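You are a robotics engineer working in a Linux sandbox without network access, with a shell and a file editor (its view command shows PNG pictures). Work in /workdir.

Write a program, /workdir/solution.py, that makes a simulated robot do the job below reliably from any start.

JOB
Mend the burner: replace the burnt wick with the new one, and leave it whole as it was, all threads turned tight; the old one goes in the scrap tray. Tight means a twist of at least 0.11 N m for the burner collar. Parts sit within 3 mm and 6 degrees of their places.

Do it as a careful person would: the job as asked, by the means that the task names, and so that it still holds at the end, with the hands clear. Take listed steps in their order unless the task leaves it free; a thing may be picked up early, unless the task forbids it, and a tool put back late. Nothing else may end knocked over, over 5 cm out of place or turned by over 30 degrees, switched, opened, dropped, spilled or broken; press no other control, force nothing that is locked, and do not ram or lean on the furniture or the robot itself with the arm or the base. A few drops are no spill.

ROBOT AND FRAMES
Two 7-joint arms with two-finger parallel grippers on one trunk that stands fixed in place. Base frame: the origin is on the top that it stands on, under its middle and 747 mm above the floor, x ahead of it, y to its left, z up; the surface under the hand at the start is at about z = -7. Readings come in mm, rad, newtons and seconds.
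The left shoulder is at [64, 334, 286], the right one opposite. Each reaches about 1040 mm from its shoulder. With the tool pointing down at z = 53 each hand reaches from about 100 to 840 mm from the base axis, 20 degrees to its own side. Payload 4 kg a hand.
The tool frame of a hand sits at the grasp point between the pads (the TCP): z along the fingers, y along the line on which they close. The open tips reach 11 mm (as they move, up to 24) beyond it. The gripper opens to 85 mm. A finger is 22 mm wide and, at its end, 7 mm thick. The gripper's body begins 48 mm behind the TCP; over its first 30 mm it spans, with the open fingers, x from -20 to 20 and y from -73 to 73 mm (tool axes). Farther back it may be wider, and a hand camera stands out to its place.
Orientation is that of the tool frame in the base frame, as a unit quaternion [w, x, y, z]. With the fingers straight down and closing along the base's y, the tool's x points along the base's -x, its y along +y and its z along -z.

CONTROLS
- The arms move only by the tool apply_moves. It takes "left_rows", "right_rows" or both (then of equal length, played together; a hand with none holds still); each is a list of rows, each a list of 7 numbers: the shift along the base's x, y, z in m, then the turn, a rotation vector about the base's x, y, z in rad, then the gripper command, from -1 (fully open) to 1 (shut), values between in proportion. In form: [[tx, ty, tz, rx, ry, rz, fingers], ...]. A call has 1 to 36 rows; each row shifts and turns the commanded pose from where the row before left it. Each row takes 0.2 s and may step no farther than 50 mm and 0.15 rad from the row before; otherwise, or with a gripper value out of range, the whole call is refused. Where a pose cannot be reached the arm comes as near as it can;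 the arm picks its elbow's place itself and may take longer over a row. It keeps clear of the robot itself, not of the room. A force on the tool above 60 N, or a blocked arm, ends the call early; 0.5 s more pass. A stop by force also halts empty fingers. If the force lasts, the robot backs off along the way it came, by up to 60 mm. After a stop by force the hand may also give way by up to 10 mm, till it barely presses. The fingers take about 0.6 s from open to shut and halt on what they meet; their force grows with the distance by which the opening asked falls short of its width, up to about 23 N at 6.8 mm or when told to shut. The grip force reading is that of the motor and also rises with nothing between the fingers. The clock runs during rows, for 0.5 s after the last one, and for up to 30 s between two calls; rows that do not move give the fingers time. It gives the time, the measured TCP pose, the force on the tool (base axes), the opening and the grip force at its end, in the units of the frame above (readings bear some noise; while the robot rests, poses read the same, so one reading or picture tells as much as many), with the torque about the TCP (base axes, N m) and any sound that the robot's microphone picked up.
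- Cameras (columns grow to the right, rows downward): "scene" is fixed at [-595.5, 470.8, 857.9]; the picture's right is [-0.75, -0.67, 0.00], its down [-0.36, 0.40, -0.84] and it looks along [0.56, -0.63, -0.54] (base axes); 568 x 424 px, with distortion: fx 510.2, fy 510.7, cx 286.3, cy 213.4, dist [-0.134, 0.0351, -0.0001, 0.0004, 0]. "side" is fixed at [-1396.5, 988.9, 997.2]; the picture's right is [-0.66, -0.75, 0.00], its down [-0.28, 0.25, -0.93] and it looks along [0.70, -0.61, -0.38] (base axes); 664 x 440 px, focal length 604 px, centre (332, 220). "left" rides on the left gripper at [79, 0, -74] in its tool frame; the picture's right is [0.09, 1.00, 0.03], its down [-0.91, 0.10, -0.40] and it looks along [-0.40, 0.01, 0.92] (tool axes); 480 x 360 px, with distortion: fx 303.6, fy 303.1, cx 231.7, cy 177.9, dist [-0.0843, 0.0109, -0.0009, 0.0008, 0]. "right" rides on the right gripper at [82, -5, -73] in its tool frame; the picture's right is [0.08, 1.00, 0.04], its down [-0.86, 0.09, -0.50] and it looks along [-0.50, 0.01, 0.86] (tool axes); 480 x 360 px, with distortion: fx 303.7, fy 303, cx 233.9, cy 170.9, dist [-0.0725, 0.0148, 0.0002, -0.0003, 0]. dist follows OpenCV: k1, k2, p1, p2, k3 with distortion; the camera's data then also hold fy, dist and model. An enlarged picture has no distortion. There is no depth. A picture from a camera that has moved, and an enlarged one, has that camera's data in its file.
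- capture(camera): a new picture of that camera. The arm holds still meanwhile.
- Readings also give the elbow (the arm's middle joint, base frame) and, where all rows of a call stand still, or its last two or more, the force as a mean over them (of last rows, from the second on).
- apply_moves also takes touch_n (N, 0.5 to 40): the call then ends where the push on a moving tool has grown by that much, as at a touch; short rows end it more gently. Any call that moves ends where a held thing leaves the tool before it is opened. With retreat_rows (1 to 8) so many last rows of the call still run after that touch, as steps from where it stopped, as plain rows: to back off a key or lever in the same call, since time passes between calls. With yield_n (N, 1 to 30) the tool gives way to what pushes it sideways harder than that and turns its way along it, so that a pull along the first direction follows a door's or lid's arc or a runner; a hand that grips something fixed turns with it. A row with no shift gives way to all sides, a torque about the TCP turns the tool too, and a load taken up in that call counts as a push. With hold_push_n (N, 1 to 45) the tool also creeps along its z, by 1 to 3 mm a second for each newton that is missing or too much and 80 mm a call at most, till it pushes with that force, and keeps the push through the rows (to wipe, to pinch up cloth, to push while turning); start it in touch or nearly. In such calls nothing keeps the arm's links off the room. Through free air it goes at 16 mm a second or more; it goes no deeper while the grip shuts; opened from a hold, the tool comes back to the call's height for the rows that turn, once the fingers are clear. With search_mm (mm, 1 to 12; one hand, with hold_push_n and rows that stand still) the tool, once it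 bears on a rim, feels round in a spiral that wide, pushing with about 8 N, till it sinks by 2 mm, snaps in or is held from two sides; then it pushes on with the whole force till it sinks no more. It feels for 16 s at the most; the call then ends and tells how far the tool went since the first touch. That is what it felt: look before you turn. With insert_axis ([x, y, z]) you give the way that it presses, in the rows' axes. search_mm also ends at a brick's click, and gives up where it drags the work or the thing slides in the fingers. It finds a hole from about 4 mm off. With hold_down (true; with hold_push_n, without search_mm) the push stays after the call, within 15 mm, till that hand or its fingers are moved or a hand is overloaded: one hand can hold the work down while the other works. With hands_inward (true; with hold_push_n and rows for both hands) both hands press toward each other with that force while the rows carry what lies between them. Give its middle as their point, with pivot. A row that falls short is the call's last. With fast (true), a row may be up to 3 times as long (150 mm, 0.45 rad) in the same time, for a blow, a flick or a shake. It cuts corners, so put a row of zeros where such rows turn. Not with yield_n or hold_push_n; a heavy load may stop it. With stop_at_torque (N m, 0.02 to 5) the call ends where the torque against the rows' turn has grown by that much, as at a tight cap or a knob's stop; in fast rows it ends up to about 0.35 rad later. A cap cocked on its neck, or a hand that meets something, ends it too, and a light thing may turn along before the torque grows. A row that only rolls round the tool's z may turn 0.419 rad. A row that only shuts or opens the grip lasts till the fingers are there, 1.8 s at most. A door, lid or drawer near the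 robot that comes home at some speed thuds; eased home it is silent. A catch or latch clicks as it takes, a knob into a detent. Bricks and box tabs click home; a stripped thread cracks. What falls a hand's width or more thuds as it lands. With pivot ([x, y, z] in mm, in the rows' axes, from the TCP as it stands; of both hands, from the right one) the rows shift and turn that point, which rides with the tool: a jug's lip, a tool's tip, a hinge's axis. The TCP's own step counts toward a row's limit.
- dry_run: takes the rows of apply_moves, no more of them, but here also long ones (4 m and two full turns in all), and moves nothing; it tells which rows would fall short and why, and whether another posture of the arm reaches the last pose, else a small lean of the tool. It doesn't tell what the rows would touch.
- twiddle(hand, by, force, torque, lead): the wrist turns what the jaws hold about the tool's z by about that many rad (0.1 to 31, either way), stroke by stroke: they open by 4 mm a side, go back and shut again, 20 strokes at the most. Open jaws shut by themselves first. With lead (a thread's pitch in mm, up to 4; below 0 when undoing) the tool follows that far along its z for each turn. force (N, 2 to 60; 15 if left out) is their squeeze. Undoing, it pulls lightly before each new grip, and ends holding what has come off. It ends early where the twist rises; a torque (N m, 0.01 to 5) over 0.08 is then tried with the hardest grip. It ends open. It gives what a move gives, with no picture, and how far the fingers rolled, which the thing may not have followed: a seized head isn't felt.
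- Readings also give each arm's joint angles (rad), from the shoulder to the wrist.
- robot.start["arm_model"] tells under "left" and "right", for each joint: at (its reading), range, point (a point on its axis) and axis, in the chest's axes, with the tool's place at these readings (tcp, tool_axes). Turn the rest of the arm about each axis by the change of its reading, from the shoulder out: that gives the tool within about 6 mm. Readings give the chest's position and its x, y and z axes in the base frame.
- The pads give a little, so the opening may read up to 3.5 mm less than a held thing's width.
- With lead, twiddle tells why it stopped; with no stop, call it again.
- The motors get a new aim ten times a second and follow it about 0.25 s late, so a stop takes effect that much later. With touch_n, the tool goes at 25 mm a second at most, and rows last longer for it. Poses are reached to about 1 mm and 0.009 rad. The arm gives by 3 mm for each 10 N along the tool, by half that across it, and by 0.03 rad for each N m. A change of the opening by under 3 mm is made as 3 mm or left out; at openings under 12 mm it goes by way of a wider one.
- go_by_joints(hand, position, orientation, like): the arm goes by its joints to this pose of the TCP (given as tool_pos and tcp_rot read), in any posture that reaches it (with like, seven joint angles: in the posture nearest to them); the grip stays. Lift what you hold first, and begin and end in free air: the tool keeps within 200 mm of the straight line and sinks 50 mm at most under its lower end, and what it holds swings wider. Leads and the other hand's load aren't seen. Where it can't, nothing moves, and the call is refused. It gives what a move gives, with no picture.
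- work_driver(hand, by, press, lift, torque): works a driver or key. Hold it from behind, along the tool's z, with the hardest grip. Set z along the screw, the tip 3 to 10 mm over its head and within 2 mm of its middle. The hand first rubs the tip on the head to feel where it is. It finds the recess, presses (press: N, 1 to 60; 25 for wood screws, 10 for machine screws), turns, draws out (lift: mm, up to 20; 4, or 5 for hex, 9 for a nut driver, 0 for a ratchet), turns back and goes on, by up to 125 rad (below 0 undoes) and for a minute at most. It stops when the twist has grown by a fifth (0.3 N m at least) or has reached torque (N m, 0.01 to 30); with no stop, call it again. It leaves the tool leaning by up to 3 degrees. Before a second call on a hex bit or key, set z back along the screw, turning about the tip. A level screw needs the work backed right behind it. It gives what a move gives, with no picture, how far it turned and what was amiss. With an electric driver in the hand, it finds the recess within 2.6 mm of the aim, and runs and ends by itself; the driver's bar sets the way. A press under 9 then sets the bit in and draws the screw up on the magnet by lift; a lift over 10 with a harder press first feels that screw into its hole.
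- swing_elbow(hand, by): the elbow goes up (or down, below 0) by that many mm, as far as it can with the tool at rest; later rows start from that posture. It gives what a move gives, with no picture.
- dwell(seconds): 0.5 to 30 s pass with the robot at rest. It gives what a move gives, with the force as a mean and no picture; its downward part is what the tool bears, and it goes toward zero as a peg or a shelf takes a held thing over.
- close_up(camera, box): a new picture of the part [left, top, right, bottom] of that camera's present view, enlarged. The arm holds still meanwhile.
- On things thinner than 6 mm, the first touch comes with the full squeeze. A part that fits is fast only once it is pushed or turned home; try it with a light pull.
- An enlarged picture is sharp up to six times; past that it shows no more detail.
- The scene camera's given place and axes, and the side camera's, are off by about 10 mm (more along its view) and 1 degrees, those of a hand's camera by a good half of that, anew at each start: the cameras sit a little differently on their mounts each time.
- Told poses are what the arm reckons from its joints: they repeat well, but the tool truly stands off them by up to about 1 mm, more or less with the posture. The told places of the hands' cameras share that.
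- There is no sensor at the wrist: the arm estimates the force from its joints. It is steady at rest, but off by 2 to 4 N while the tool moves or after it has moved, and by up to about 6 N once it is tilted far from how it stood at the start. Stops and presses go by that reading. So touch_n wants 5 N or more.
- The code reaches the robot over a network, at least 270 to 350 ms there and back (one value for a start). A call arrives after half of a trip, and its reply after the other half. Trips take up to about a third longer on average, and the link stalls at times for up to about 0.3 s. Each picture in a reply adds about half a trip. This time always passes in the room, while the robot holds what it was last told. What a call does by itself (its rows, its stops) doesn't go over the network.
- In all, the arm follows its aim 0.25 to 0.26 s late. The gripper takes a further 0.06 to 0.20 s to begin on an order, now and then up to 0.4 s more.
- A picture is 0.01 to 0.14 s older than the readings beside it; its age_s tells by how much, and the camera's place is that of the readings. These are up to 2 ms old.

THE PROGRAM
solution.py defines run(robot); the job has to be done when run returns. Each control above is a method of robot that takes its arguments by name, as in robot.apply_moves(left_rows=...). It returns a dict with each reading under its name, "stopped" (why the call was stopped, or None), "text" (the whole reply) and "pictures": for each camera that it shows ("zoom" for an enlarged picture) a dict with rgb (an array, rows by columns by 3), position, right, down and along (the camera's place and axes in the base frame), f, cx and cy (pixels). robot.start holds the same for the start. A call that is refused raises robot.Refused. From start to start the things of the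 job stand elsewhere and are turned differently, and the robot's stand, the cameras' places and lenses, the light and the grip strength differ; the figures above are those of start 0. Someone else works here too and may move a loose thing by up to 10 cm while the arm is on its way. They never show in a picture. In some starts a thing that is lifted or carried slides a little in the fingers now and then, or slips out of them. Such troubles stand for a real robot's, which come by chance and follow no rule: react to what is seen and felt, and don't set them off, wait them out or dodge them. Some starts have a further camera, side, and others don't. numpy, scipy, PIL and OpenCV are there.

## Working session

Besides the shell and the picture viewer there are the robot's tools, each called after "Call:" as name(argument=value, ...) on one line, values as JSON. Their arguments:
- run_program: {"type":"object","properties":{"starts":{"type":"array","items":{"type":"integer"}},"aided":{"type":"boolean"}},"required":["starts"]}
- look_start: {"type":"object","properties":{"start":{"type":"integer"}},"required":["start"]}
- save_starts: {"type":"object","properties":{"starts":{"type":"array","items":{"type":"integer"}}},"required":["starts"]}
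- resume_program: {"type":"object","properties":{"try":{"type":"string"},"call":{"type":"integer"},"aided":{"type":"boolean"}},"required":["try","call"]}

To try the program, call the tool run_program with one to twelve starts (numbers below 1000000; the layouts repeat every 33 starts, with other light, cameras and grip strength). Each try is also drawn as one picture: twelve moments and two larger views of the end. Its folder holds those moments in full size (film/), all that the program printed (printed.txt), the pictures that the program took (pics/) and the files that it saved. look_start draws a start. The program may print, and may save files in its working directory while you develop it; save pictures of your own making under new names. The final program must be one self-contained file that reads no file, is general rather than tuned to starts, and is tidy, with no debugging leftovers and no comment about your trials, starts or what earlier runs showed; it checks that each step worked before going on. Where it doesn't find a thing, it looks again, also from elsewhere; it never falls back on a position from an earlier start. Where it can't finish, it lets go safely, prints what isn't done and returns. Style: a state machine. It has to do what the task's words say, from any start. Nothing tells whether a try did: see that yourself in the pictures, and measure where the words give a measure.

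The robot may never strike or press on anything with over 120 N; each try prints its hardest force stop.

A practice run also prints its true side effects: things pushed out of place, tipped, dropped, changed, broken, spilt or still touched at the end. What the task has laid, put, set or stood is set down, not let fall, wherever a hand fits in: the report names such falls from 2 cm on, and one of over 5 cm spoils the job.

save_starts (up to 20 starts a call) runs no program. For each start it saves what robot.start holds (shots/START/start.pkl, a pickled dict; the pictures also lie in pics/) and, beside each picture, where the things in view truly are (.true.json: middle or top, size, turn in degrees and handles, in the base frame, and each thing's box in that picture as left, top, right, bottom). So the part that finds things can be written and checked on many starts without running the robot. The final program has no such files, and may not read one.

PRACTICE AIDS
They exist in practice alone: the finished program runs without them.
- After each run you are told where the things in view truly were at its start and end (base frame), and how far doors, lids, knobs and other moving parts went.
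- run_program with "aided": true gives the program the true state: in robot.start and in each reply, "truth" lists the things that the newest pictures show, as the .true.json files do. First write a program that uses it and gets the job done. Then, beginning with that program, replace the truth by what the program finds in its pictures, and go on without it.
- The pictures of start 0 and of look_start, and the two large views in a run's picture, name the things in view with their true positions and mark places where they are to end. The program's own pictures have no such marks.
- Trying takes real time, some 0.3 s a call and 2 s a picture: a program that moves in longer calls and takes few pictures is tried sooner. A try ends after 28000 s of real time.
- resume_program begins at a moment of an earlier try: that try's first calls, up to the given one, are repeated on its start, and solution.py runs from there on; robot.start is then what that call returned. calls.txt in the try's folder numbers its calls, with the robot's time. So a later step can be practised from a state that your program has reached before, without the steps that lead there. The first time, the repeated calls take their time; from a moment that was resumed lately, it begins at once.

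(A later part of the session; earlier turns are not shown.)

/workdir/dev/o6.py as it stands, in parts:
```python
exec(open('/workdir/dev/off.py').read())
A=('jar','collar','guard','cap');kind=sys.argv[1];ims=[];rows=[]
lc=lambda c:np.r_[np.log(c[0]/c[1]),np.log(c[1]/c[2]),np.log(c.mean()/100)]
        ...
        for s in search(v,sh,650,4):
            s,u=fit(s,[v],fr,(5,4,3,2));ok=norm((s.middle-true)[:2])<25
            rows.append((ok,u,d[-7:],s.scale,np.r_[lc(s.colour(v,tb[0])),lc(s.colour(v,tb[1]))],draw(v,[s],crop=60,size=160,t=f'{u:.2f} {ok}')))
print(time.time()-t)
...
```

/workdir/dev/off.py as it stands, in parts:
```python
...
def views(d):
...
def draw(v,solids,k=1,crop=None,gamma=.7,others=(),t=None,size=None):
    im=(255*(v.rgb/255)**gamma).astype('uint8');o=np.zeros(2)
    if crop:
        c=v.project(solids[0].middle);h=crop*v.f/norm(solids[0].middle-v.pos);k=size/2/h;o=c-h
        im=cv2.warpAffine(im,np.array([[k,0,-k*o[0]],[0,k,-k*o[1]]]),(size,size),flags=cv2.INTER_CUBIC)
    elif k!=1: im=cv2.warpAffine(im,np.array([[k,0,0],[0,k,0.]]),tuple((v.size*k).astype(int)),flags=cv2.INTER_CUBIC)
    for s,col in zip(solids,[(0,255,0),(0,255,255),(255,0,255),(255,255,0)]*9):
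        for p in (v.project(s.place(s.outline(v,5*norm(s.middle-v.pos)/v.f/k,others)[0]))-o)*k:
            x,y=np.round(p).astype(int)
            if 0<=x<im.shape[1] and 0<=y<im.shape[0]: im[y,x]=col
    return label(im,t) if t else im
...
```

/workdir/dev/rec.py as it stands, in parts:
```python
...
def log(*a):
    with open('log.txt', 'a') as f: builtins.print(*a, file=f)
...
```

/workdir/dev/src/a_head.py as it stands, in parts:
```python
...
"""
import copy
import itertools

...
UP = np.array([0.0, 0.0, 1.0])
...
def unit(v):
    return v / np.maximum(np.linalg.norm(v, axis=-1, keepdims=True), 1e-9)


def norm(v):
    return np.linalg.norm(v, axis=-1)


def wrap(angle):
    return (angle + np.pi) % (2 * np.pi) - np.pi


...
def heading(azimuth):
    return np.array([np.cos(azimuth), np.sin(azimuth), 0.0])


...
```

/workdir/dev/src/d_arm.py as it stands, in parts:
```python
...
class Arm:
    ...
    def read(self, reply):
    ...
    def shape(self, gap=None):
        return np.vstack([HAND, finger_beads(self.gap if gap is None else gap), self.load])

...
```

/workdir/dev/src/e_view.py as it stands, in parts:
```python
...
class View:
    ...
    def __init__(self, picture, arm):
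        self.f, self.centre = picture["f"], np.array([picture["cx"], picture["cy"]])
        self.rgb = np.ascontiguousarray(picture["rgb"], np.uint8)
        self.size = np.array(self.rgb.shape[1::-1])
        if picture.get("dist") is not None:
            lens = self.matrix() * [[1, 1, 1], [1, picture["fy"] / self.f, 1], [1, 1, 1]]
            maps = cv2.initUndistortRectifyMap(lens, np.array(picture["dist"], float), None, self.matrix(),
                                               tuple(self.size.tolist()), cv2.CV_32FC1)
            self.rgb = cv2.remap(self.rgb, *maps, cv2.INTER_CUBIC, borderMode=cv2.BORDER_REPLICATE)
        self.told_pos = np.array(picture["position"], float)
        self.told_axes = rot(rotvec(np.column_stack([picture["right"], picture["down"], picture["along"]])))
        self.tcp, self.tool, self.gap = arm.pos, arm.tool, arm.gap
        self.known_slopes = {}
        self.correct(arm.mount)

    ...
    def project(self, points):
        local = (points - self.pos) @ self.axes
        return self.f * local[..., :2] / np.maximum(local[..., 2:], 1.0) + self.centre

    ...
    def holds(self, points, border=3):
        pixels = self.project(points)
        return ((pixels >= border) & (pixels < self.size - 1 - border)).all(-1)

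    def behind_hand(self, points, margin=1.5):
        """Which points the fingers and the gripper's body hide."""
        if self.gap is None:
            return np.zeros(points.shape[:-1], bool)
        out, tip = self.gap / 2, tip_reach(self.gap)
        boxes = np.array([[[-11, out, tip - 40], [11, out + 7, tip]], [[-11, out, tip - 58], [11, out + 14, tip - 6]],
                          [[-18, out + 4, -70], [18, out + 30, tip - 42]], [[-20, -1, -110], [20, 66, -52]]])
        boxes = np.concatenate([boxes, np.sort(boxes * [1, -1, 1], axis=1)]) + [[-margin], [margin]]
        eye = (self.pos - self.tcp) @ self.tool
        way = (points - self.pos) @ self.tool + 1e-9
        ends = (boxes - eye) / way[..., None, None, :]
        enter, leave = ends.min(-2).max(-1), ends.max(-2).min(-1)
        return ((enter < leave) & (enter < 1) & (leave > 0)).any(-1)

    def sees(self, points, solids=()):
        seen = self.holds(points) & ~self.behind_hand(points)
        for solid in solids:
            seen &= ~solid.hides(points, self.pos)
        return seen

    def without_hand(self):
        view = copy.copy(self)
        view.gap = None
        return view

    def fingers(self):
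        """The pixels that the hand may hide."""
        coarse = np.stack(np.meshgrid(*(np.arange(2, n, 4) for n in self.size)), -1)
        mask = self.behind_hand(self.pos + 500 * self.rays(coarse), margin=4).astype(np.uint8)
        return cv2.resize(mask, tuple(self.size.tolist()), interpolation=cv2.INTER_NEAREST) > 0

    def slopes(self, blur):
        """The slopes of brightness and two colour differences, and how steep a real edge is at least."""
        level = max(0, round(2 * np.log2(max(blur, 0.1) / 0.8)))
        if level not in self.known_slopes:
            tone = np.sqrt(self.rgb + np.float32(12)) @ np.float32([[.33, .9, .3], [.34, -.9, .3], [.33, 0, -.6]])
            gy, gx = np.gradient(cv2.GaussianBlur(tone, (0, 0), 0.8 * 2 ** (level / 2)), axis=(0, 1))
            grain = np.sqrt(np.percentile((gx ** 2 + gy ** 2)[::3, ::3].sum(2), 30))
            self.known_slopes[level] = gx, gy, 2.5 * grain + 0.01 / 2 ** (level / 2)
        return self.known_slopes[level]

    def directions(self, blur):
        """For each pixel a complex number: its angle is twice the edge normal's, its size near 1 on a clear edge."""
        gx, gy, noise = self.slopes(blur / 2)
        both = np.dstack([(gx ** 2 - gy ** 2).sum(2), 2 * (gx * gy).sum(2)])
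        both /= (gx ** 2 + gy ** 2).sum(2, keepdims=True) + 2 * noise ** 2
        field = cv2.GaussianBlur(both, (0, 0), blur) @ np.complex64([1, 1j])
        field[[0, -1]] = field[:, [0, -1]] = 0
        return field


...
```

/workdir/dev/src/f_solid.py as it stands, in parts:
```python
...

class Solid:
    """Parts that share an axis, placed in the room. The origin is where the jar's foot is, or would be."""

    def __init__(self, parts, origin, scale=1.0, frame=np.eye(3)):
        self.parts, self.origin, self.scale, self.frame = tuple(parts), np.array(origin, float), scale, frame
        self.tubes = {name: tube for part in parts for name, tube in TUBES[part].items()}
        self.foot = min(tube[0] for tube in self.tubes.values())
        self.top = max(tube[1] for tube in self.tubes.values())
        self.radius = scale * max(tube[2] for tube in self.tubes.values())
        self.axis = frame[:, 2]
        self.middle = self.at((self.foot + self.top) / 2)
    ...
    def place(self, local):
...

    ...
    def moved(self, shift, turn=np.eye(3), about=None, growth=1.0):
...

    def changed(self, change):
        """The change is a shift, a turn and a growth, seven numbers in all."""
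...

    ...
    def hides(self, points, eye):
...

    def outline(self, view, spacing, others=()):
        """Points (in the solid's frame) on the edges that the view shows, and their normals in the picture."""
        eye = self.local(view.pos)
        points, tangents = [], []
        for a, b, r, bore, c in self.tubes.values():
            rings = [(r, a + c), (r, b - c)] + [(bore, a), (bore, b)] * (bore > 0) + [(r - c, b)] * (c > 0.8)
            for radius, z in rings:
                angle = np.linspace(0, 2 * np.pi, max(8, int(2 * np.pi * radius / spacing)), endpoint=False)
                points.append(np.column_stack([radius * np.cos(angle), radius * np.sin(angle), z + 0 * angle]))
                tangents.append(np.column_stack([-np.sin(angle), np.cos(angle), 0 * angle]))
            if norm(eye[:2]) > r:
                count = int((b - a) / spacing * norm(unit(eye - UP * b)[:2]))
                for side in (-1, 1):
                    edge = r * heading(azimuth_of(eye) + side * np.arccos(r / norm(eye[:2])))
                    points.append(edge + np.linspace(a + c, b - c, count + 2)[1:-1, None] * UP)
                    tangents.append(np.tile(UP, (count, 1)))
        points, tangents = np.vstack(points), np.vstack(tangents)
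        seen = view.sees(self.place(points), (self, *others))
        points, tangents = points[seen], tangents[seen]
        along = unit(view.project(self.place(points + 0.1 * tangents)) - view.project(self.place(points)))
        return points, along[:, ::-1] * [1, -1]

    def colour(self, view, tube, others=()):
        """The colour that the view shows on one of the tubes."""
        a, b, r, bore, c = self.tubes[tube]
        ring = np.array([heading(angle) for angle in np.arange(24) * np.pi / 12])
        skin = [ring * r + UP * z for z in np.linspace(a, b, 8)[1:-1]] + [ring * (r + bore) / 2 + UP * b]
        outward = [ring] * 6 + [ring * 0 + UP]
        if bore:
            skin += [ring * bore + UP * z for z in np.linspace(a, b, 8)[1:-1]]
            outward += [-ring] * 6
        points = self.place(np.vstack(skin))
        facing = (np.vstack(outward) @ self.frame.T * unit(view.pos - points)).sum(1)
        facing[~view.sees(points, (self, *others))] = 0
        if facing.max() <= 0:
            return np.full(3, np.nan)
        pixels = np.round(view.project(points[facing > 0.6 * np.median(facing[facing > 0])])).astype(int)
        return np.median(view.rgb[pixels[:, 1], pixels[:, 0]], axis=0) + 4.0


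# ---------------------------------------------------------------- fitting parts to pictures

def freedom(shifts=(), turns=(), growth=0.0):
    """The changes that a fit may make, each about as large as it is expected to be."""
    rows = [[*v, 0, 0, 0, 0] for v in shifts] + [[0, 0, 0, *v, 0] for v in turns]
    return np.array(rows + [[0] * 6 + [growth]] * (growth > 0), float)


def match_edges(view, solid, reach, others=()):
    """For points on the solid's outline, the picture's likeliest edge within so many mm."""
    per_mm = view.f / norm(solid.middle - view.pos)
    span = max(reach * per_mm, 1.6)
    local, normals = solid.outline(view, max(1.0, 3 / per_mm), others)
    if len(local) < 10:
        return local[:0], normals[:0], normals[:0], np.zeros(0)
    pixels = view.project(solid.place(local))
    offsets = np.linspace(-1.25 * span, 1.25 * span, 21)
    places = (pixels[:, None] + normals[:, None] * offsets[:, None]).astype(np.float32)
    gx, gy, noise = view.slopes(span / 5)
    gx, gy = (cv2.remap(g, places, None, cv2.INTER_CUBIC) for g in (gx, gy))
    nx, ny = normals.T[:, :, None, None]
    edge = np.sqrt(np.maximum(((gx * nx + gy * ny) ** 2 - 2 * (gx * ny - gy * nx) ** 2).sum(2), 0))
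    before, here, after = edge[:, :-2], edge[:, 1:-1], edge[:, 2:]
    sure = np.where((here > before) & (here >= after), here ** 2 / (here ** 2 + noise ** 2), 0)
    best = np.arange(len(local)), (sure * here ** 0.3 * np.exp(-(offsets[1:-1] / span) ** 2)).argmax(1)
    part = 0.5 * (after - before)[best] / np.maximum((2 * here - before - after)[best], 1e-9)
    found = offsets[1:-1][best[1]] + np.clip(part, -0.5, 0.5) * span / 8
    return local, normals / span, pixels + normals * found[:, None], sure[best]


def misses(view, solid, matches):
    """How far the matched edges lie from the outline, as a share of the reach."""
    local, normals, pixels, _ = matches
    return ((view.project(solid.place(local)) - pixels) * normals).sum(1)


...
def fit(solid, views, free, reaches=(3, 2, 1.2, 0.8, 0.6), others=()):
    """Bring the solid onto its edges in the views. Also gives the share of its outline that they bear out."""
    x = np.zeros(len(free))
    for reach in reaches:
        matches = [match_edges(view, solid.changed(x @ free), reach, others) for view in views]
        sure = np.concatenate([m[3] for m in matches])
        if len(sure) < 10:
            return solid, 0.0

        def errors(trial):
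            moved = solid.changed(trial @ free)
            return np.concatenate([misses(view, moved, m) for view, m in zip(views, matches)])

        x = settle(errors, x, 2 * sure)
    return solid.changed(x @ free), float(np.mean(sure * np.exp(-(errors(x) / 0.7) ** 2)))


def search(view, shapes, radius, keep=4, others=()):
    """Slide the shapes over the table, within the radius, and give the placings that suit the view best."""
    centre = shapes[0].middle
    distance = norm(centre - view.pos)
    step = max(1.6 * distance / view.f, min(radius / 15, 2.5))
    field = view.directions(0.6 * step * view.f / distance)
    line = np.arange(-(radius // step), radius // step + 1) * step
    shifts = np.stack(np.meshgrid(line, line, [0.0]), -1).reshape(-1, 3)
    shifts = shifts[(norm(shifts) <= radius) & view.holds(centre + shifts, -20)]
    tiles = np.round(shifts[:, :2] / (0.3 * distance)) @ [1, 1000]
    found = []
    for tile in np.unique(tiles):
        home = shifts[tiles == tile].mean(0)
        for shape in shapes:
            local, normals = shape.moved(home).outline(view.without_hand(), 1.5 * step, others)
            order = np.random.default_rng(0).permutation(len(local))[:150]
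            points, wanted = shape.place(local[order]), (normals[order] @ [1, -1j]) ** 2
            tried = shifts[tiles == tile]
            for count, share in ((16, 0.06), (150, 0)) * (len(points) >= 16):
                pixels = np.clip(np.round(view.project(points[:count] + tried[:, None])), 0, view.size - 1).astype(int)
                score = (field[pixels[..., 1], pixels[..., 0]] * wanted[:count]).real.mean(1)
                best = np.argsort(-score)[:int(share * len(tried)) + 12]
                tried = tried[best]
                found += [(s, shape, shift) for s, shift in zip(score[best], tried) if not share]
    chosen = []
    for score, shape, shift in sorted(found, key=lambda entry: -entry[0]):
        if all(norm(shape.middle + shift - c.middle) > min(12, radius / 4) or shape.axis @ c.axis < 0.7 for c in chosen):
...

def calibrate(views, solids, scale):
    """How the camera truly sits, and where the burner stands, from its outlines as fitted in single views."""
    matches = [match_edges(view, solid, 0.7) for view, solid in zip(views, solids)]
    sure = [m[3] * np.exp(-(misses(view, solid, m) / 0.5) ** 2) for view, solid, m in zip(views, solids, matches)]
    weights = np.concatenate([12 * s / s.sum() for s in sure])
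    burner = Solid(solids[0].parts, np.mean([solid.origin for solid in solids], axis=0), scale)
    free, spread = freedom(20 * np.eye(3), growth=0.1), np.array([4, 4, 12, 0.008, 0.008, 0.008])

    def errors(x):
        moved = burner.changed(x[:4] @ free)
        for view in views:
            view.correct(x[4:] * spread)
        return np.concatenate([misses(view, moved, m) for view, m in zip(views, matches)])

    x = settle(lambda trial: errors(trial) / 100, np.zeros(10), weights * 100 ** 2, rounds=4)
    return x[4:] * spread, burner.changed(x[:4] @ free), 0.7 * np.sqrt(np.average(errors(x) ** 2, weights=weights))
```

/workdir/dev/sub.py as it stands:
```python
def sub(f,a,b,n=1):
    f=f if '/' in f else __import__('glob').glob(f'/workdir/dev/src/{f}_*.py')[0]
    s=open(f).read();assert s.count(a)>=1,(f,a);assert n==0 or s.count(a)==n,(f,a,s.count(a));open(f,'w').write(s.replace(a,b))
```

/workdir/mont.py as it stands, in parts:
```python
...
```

View /workdir/pics/m1.png

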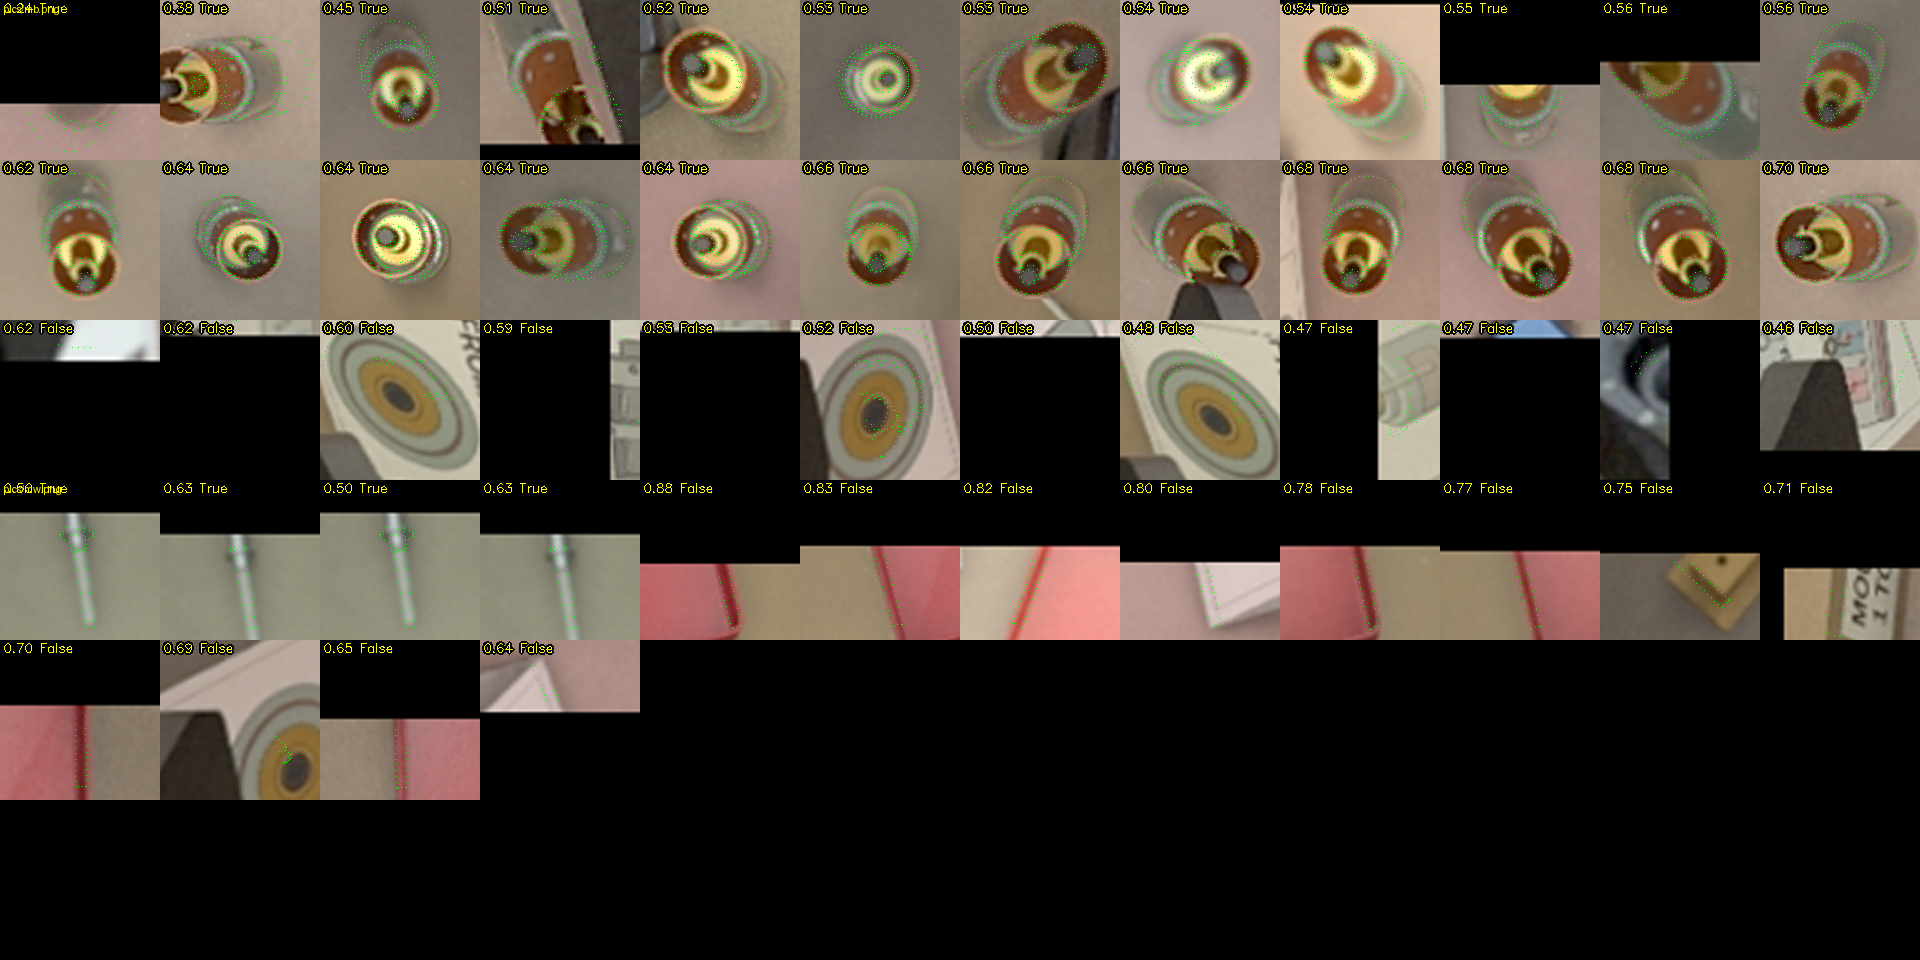

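```bash
cd /workdir; python - <<'E'
exec(open('dev/sub.py').read())
sub('e','''    def without_hand(self):
        view = copy.copy(self)
        view.gap = None
        return view

''','')
sub('e','''        if self.gap is None:
            return np.zeros(points.shape[:-1], bool)
''','')
sub('a','import copy\n','')
sub('e','field[[0, -1]] = field[:, [0, -1]] = 0','field[[0, -1]] = field[:, [0, -1]] = field[self.fingers()] = 0')
sub('f','''    def outline(self, view, spacing, others=()):
        """Points (in the solid's frame) on the edges that the view shows, and''','''    def outline(self, view, spacing):
        """Points (in the solid's frame) on the edges that face the view, and''')
sub('f','''np.linspace(0, 2 * np.pi, max(8, int(2 * np.pi * radius / spacing)), endpoint=False)''','''np.linspace(0, 2 * np.pi, int(2 * np.pi * radius / spacing) + 1, endpoint=False) + z''')
sub('f','seen = view.sees(self.place(points), (self, *others))\n        points, tangents','seen = ~self.hides(self.place(points), view.pos)\n        points, tangents')
sub('f','''    local, normals = solid.outline(view, max(1.0, 3 / per_mm), others)
    if len(local) < 10:
        return local[:0], normals[:0], normals[:0], np.zeros(0)
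''','''    local, normals = solid.outline(view, max(0.7, 2 / per_mm))
    seen = view.sees(solid.place(local), others)
    local, normals = local[seen], normals[seen]
    if not seen.any():
        return Matches(local, normals, normals, np.zeros(0), len(seen))
''')
sub('f','return local, normals / span, pixels + normals * found[:, None], sure[best]','return Matches(local, normals / span, pixels + normals * found[:, None], sure[best], len(seen))')
sub('f','''    local, normals, pixels, _ = matches
    return ((view.project(solid.place(local)) - pixels) * normals).sum(1)''','''    return ((view.project(solid.place(matches.local)) - matches.pixels) * matches.normals).sum(1)''')
sub('f','def freedom(','Matches = collections.namedtuple("Matches", "local normals pixels sure sought")\n\n\ndef freedom(')
sub('a','import itertools','import collections\nimport itertools')
sub('f','m[3]','m.sure',0)
sub('f','''others=()):
    """Bring the solid onto its edges in the views. Also gives the share of its outline that they bear out."""''','''others=(), in_view=0.3):
    """Bring the solid onto its edges in the views, and give the share of its outline that they bear out.

    That share counts for less if less of the outline is in view than expected.
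    """''')
sub('f','''    return solid.changed(x @ free), float(np.mean(sure * np.exp(-(errors(x) / 0.7) ** 2)))''','''    count = max(len(sure), in_view * sum(m.sought for m in matches))
    return solid.changed(x @ free), sure @ np.exp(-(errors(x) / 0.7) ** 2) / count''')
sub('f','keep=4, others=()','keep=4')
sub('f','outline(view.without_hand(), 1.5 * step, others)','outline(view, step)')
sub('f','view.holds(centre + shifts, -20)','view.holds(centre + shifts, -15 * view.f / distance)')
sub('f','''            for count, share in ((16, 0.06), (150, 0)) * (len(points) >= 16):''','''            for count, share in ((16, 0.05), (150, 0)):''')
sub('dev/off.py','''        for p in (v.project(s.place(s.outline(v,5*norm(s.middle-v.pos)/v.f/k,others)[0]))-o)*k:''','''        P=s.place(s.outline(v,5*norm(s.middle-v.pos)/v.f/k)[0])
        for p in (v.project(P[v.sees(P,others)])-o)*k:''')
sub('dev/o6.py','(5,4,3,2))','(5,4,3,2),in_view=.9)')
E
python dev/o6.py b > /tmp/b.txt & python dev/o6.py w; wait; cat /tmp/b.txt; python mont.py pics/m1.png 1 1.0 pics/mb.png pics/mw.png
```

```text
5.320264101028442
1 ['_start0']
true u [0.59]
[[ 0.07  0.06  0.3   0.11  0.1  -0.18]
 [ 0.07  0.06  0.3   0.11  0.1  -0.18]
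 [ 0.07  0.06  0.3   0.11  0.1  -0.18]
 [ 0.07  0.06  0.3   0.11  0.1  -0.18]
 [ 0.07  0.06  0.3   0.11  0.1  -0.18]]
0.6 _start2 0.94 [ 0.09  0.   -0.28 -0.02 -0.02  0.31]
0.58 _start2 0.93 [-0.01 -0.02 -0.32 -0.02 -0.01  0.03]
0.55 start21 0.95 [ 0.08  0.13  0.11 -0.07  0.1   0.68]
0.54 _start0 0.94 [-0.    0.08  0.17  0.08  0.06  0.43]
0.53 _start4 0.93 [ 0.07  0.14 -0.03  0.03  0.12  0.56]
0.52 start26 0.97 [0.02 0.08 0.62 0.02 0.07 0.15]
0.51 _start0 0.96 [0.07 0.05 0.64 0.08 0.05 0.65]
0.51 start21 0.94 [-0.05  0.06  0.31  0.05  0.27 -0.63]
0.5 start13 0.94 [0.01 0.11 0.32 0.12 0.1  0.54]
0.5 start21 0.99 [-0.05  0.13 -0.05  0.12  0.41 -0.26]
0.35816478729248047
27 ['_start0', '_start2', '_start4', '_start9', 'start11', 'start12', 'start13', 'start17', 'start21', 'start26', 'start31']
true u [0.24 0.32 0.4  0.4  0.42 0.45 0.45 0.52 0.52 0.53 0.53 0.56 0.56 0.61 0.61 0.63 0.63 0.63 0.64 0.64 0.64 0.65 0.65 0.67 0.67 0.68 0.69]
[[ 0.15  0.14 -0.76 -0.03  0.23 -1.49]
 [ 0.2   0.23 -0.72  0.05  0.31 -0.91]
 [ 0.47  0.46 -0.56  0.17  0.45 -0.54]
 [ 0.66  0.63 -0.12  0.35  0.92  0.23]
 [ 0.76  0.74 -0.07  0.57  1.15  0.36]]
0.46 _start0 0.97 [ 0.15  0.24 -0.25  0.09  0.19 -1.15]
0.43 _start0 0.96 [ 0.24  0.49 -0.23  0.23  0.53 -0.44]
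0.43 start12 0.94 [-0.05  0.08  0.19  0.09  0.22 -0.66]
0.43 _start0 0.97 [ 0.23  0.5  -0.37  0.29  0.54 -0.61]
0.43 start26 0.99 [ 0.14  0.25  0.07  0.17  0.18 -0.84]
0.41 _start9 1.0 [ 0.04  0.19  0.23  0.25  0.75 -0.03]
0.41 _start9 0.97 [ 0.15  0.31  0.16  0.22  0.68 -0.1 ]
0.41 start13 0.96 [ 0.28  0.6  -0.27  0.31  0.83 -0.38]
0.4 start17 0.98 [ 0.18  0.51 -0.23  0.23  0.68 -0.32]
0.4 _start0 0.96 [ 0.1   0.12 -0.27  0.27  0.58 -0.49]
```

View /workdir/pics/m1.png

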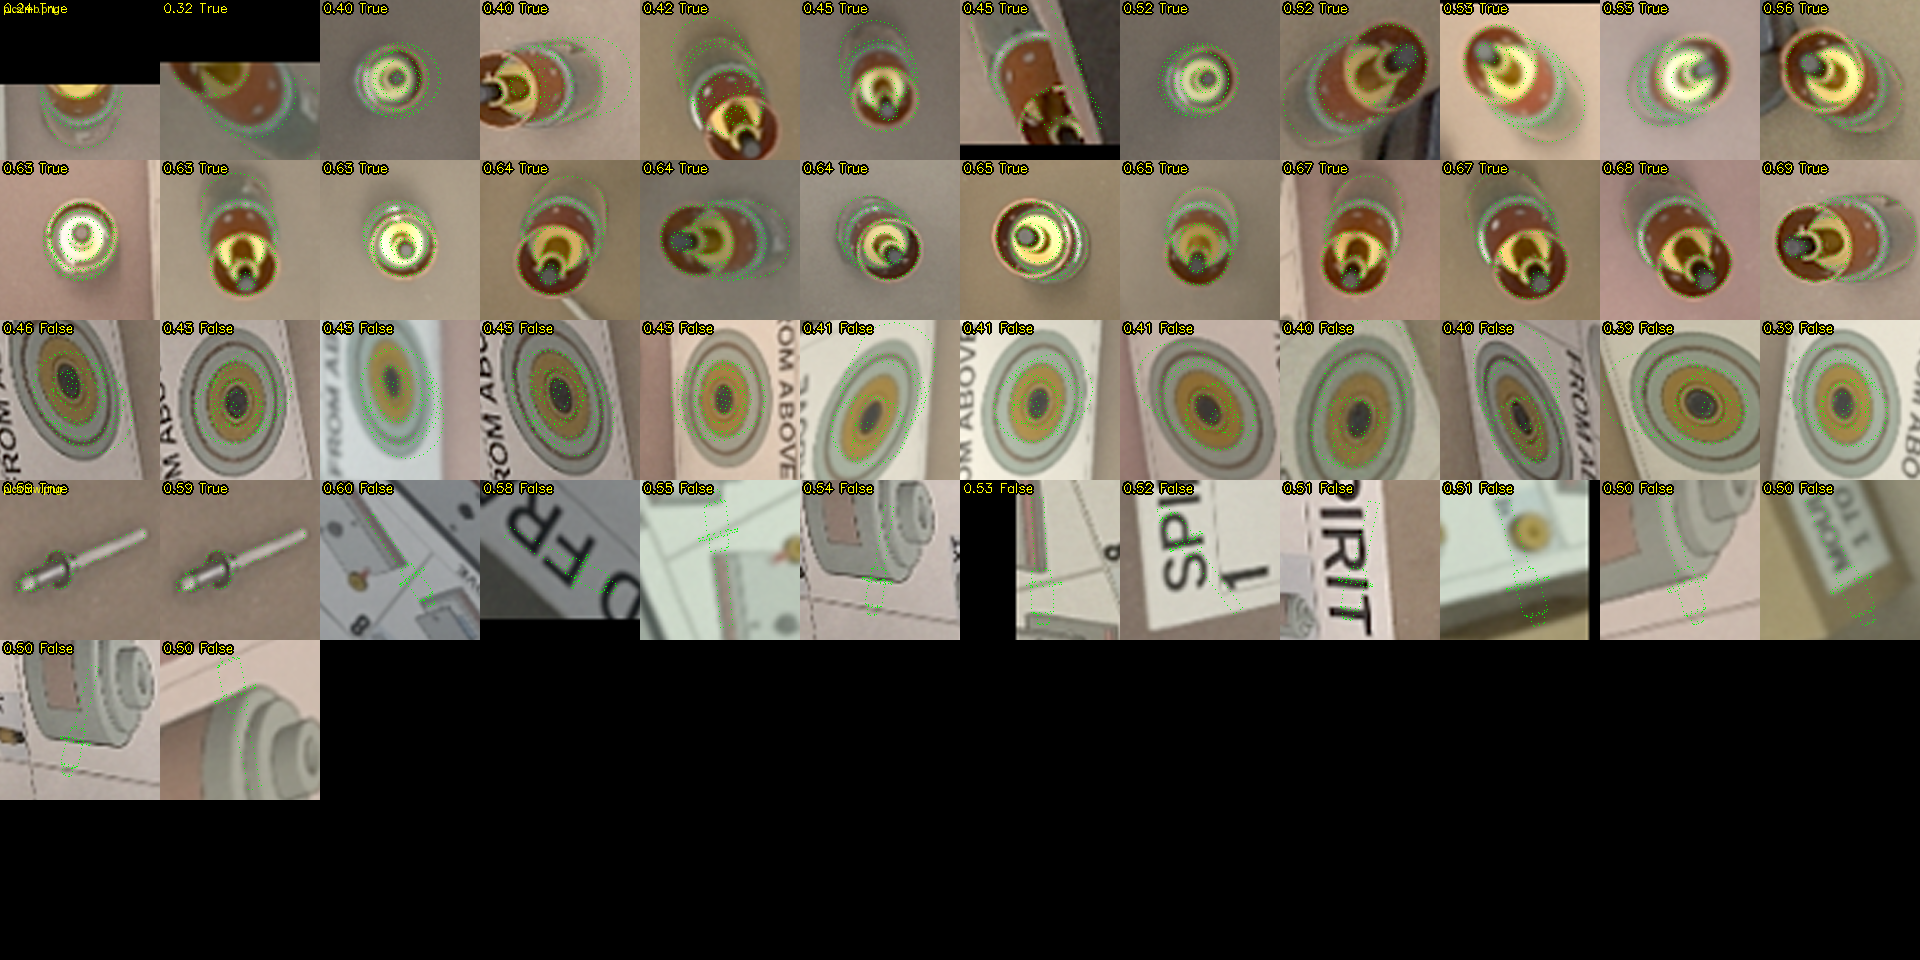

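```bash
cd /workdir; python - <<'E'
exec(open('dev/sub.py').read())
s=open('dev/src/f_solid.py').read();i=s.index('    def colour(self');j=s.index('# ---------------------------------------------------------------- fitting')
s=s[:i]+'''    def skin(self, view):
        """For each telling colour, points (in the solid's frame) that have it and face the view."""
        ring = np.array([heading(angle) for angle in np.arange(20) * np.pi / 10])
        patches = []
        for tube, tint in (pair for part in self.parts for pair in TINTS[part].items()):
            a, b, r, bore, _ = self.tubes[tube]
            levels = np.linspace(a, b, 9)[1:-1]
            faces = [(ring * r + UP * z, ring) for z in levels]
            if r - bore < 2:
                faces += [(ring * bore + UP * z, -ring) for z in levels]
            else:
                faces += [(ring * (r + bore) / 2 + UP * z, ring * 0 + UP * side) for z, side in ((a, -1), (b, 1))]
            local, outward = np.concatenate(faces, axis=1)
            facing = (outward * unit(self.local(view.pos) - local)).sum(1) * ~self.hides(self.place(local), view.pos)
            if facing.max() > 0:
                patches.append((tint, local[facing > 0.7 * facing.max()]))
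        return patches


'''+s[j:]
s=s.replace('''

class Solid:''','''
TINTS = {"jar": {}, "old wick": {"rod": "dark", "tip": "dark"}, "new wick": {"rod": "light", "tip": "light"},
         "collar": {"nut": "brass"}, "guard": {"wall": "rust"}, "cap": {"hood": "brass", "knob": "dark"}}


class Solid:''',1).replace('}\n\nTINTS','}\nTINTS')
i=s.index('def search(');j=s.index('def calibrate')
s=s[:i]+'''def tinted(view, solid, others=()):
    """How well the view shows the solid's colours where they belong, from 0 to 1."""
    per_mm, marks = view.f / norm(solid.middle - view.pos), []
    for tint, local in solid.skin(view):
        points = solid.place(local)
        points = points[view.sees(points, others)]
        if len(points):
            marks.append(view.sample(view.tint(tint, per_mm), points).mean())
    return np.mean(marks) if marks else 0.5


def search(view, shapes, radius, keep=4):
    """Slide the shapes over the table, within the radius, and give the placings that suit the view best."""
    centre = shapes[0].middle
    distance = norm(centre - view.pos)
    per_mm = view.f / distance
    step = max(1.6 / per_mm, min(radius / 15, 2.5))
    field, random = view.directions(0.6 * step * per_mm), np.random.default_rng(0)
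    line = np.arange(-(radius // step), radius // step + 1) * step
    shifts = np.stack(np.meshgrid(line, line, [0.0]), -1).reshape(-1, 3)
    shifts = shifts[(norm(shifts) <= radius) & view.holds(centre + shifts, -25 * per_mm)]
    tiles = np.round(shifts[:, :2] / (0.36 * distance)) @ [1, 1000]
    found = []
    for tile, shape in itertools.product(np.unique(tiles), shapes):
        tried = shifts[tiles == tile]
        there = shape.moved(tried.mean(0))
        local, normals = there.outline(view, step)
        order = random.permutation(len(local))
        edges, wanted = shape.place(local[order]), (normals[order] @ [1, -1j]) ** 2
        skin = [(view.tint(tint, per_mm), shape.place(random.permutation(patch))) for tint, patch in there.skin(view)]
        for count, share in ((2, 0.15), (8, 0.1), (40, 0)):
            score = (view.sample(field, edges[:4 * count] + tried[:, None]) * wanted[:4 * count]).real.mean(1)
            for image, patch in skin:
                score += 0.6 / len(skin) * view.sample(image, patch[:count] + tried[:, None]).mean(1)
            best = np.argsort(-score)[:int(share * (len(tried) + 1000)) + 12]
            score, tried = score[best], tried[best]
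        found += zip(score, itertools.repeat(shape), tried)
    chosen = []
    for _, shape, shift in sorted(found, key=lambda entry: -entry[0]):
        if all(norm(shape.middle + shift - c.middle) > min(12, radius / 4) or shape.axis @ c.axis < 0.7 for c in chosen):
            chosen.append(shape.moved(shift))
            if len(chosen) == keep:
                break
    return chosen


'''+s[j:]
open('dev/src/f_solid.py','w').write(s)
sub('e','''    def slopes(self, blur):''','''    def sample(self, image, points):
        pixels = np.clip(self.project(points) + 0.5, 0, self.size - 1).astype(int)
        return image[pixels[..., 1], pixels[..., 0]]

    def tint(self, name, per_mm):
        """How much each pixel has of a colour, from 0 to 1. Light and dark are meant against what lies close by."""
        key = name, 2 * int(9 * per_mm) + 1
        if key not in self.known:
            r, g, b = np.log(cv2.GaussianBlur(self.rgb.astype(np.float32), (0, 0), 0.6) + 5).transpose(2, 0, 1)
            window = np.ones((key[1], key[1]), np.uint8)
            if name == "rust":
                image = ramp(r - g, 0.3, 0.5) * ramp(g - b, 0.08, 0.25)
            elif name == "red":
                image = ramp(r - g - 0.8 * np.maximum(g - b, 0), 0.25, 0.45)
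            elif name == "brass":
                image = ramp(g - b, 0.35, 0.6) * ramp(r - g, 0.7, 0.5)
            elif name == "light":
                image = ramp(cv2.morphologyEx(b, cv2.MORPH_TOPHAT, window), 0.08, 0.35) * ramp(np.abs(r - b), 0.6, 0.4)
            else:
                image = ramp(cv2.morphologyEx((r + g) / 2, cv2.MORPH_BLACKHAT, window), 0.1, 0.4)
            image[[0, -1]] = image[:, [0, -1]] = 0
            self.known[key] = image
        return self.known[key]

    def slopes(self, blur):''')
sub('e','known_slopes','known',0)
sub('a','def wrap(','''def ramp(value, zero, one):
    return np.clip((value - zero) / (one - zero), 0, 1)


def wrap(''')
sub('dev/o6.py',"np.r_[lc(s.colour(v,tb[0])),lc(s.colour(v,tb[1]))]","np.r_[u0,tinted(v,s)]")
sub('dev/o6.py',"ok=norm","u0=u;u*=.5+.5*tinted(v,s);ok=norm")
E
python dev/o6.py b > /tmp/b.txt & python dev/o6.py w; wait; cat /tmp/b.txt; python mont.py pics/m1.png 1 1.0 pics/mb.png pics/mw.png
```

```text
6.7412731647491455
17 ['_start0', '_start2', '_start9', 'start11', 'start12', 'start13', 'start17', 'start21', 'start31']
true u [0.28 0.32 0.35 0.35 0.36 0.37 0.43 0.44 0.46 0.47 0.48 0.5  0.51 0.51 0.54 0.54 0.59]
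[[0.29 0.75]
 [0.36 0.79]
 [0.48 0.95]
 [0.56 1.  ]
 [0.65 1.  ]]
0.51 _start0 0.93 [0.54 0.91]
0.49 start31 0.99 [0.49 0.98]
0.49 _start0 0.98 [0.5  0.97]
0.46 start26 0.97 [0.52 0.77]
0.46 start13 0.96 [0.5  0.84]
0.46 _start2 0.99 [0.48 0.9 ]
0.45 _start0 0.99 [0.49 0.85]
0.45 start13 0.96 [0.47 0.9 ]
0.44 _start9 0.94 [0.45 0.97]
0.44 start31 0.94 [0.47 0.86]
0.7874913215637207
29 ['_start0', '_start2', '_start4', '_start9', 'start11', 'start12', 'start13', 'start17', 'start21', 'start26', 'start31']
true u [0.19 0.21 0.23 0.24 0.31 0.33 0.34 0.38 0.4  0.42 0.44 0.45 0.48 0.49 0.49 0.53 0.54 0.54 0.55 0.55 0.57 0.57 0.58 0.6  0.61 0.61 0.62 0.63 0.63]
[[0.26 0.15]
 [0.33 0.46]
 [0.58 0.76]
 [0.67 0.93]
 [0.69 0.95]]
0.37 _start0 0.97 [0.46 0.62]
0.36 start12 0.94 [0.43 0.65]
0.35 start13 0.93 [0.41 0.72]
0.34 _start9 0.92 [0.39 0.71]
0.33 _start9 0.94 [0.39 0.72]
0.32 _start0 0.92 [0.4  0.63]
0.31 start26 0.99 [0.39 0.62]
0.31 start12 0.97 [0.36 0.73]
0.31 start26 1.0 [0.36 0.68]
0.29 start31 0.94 [0.36 0.64]
```

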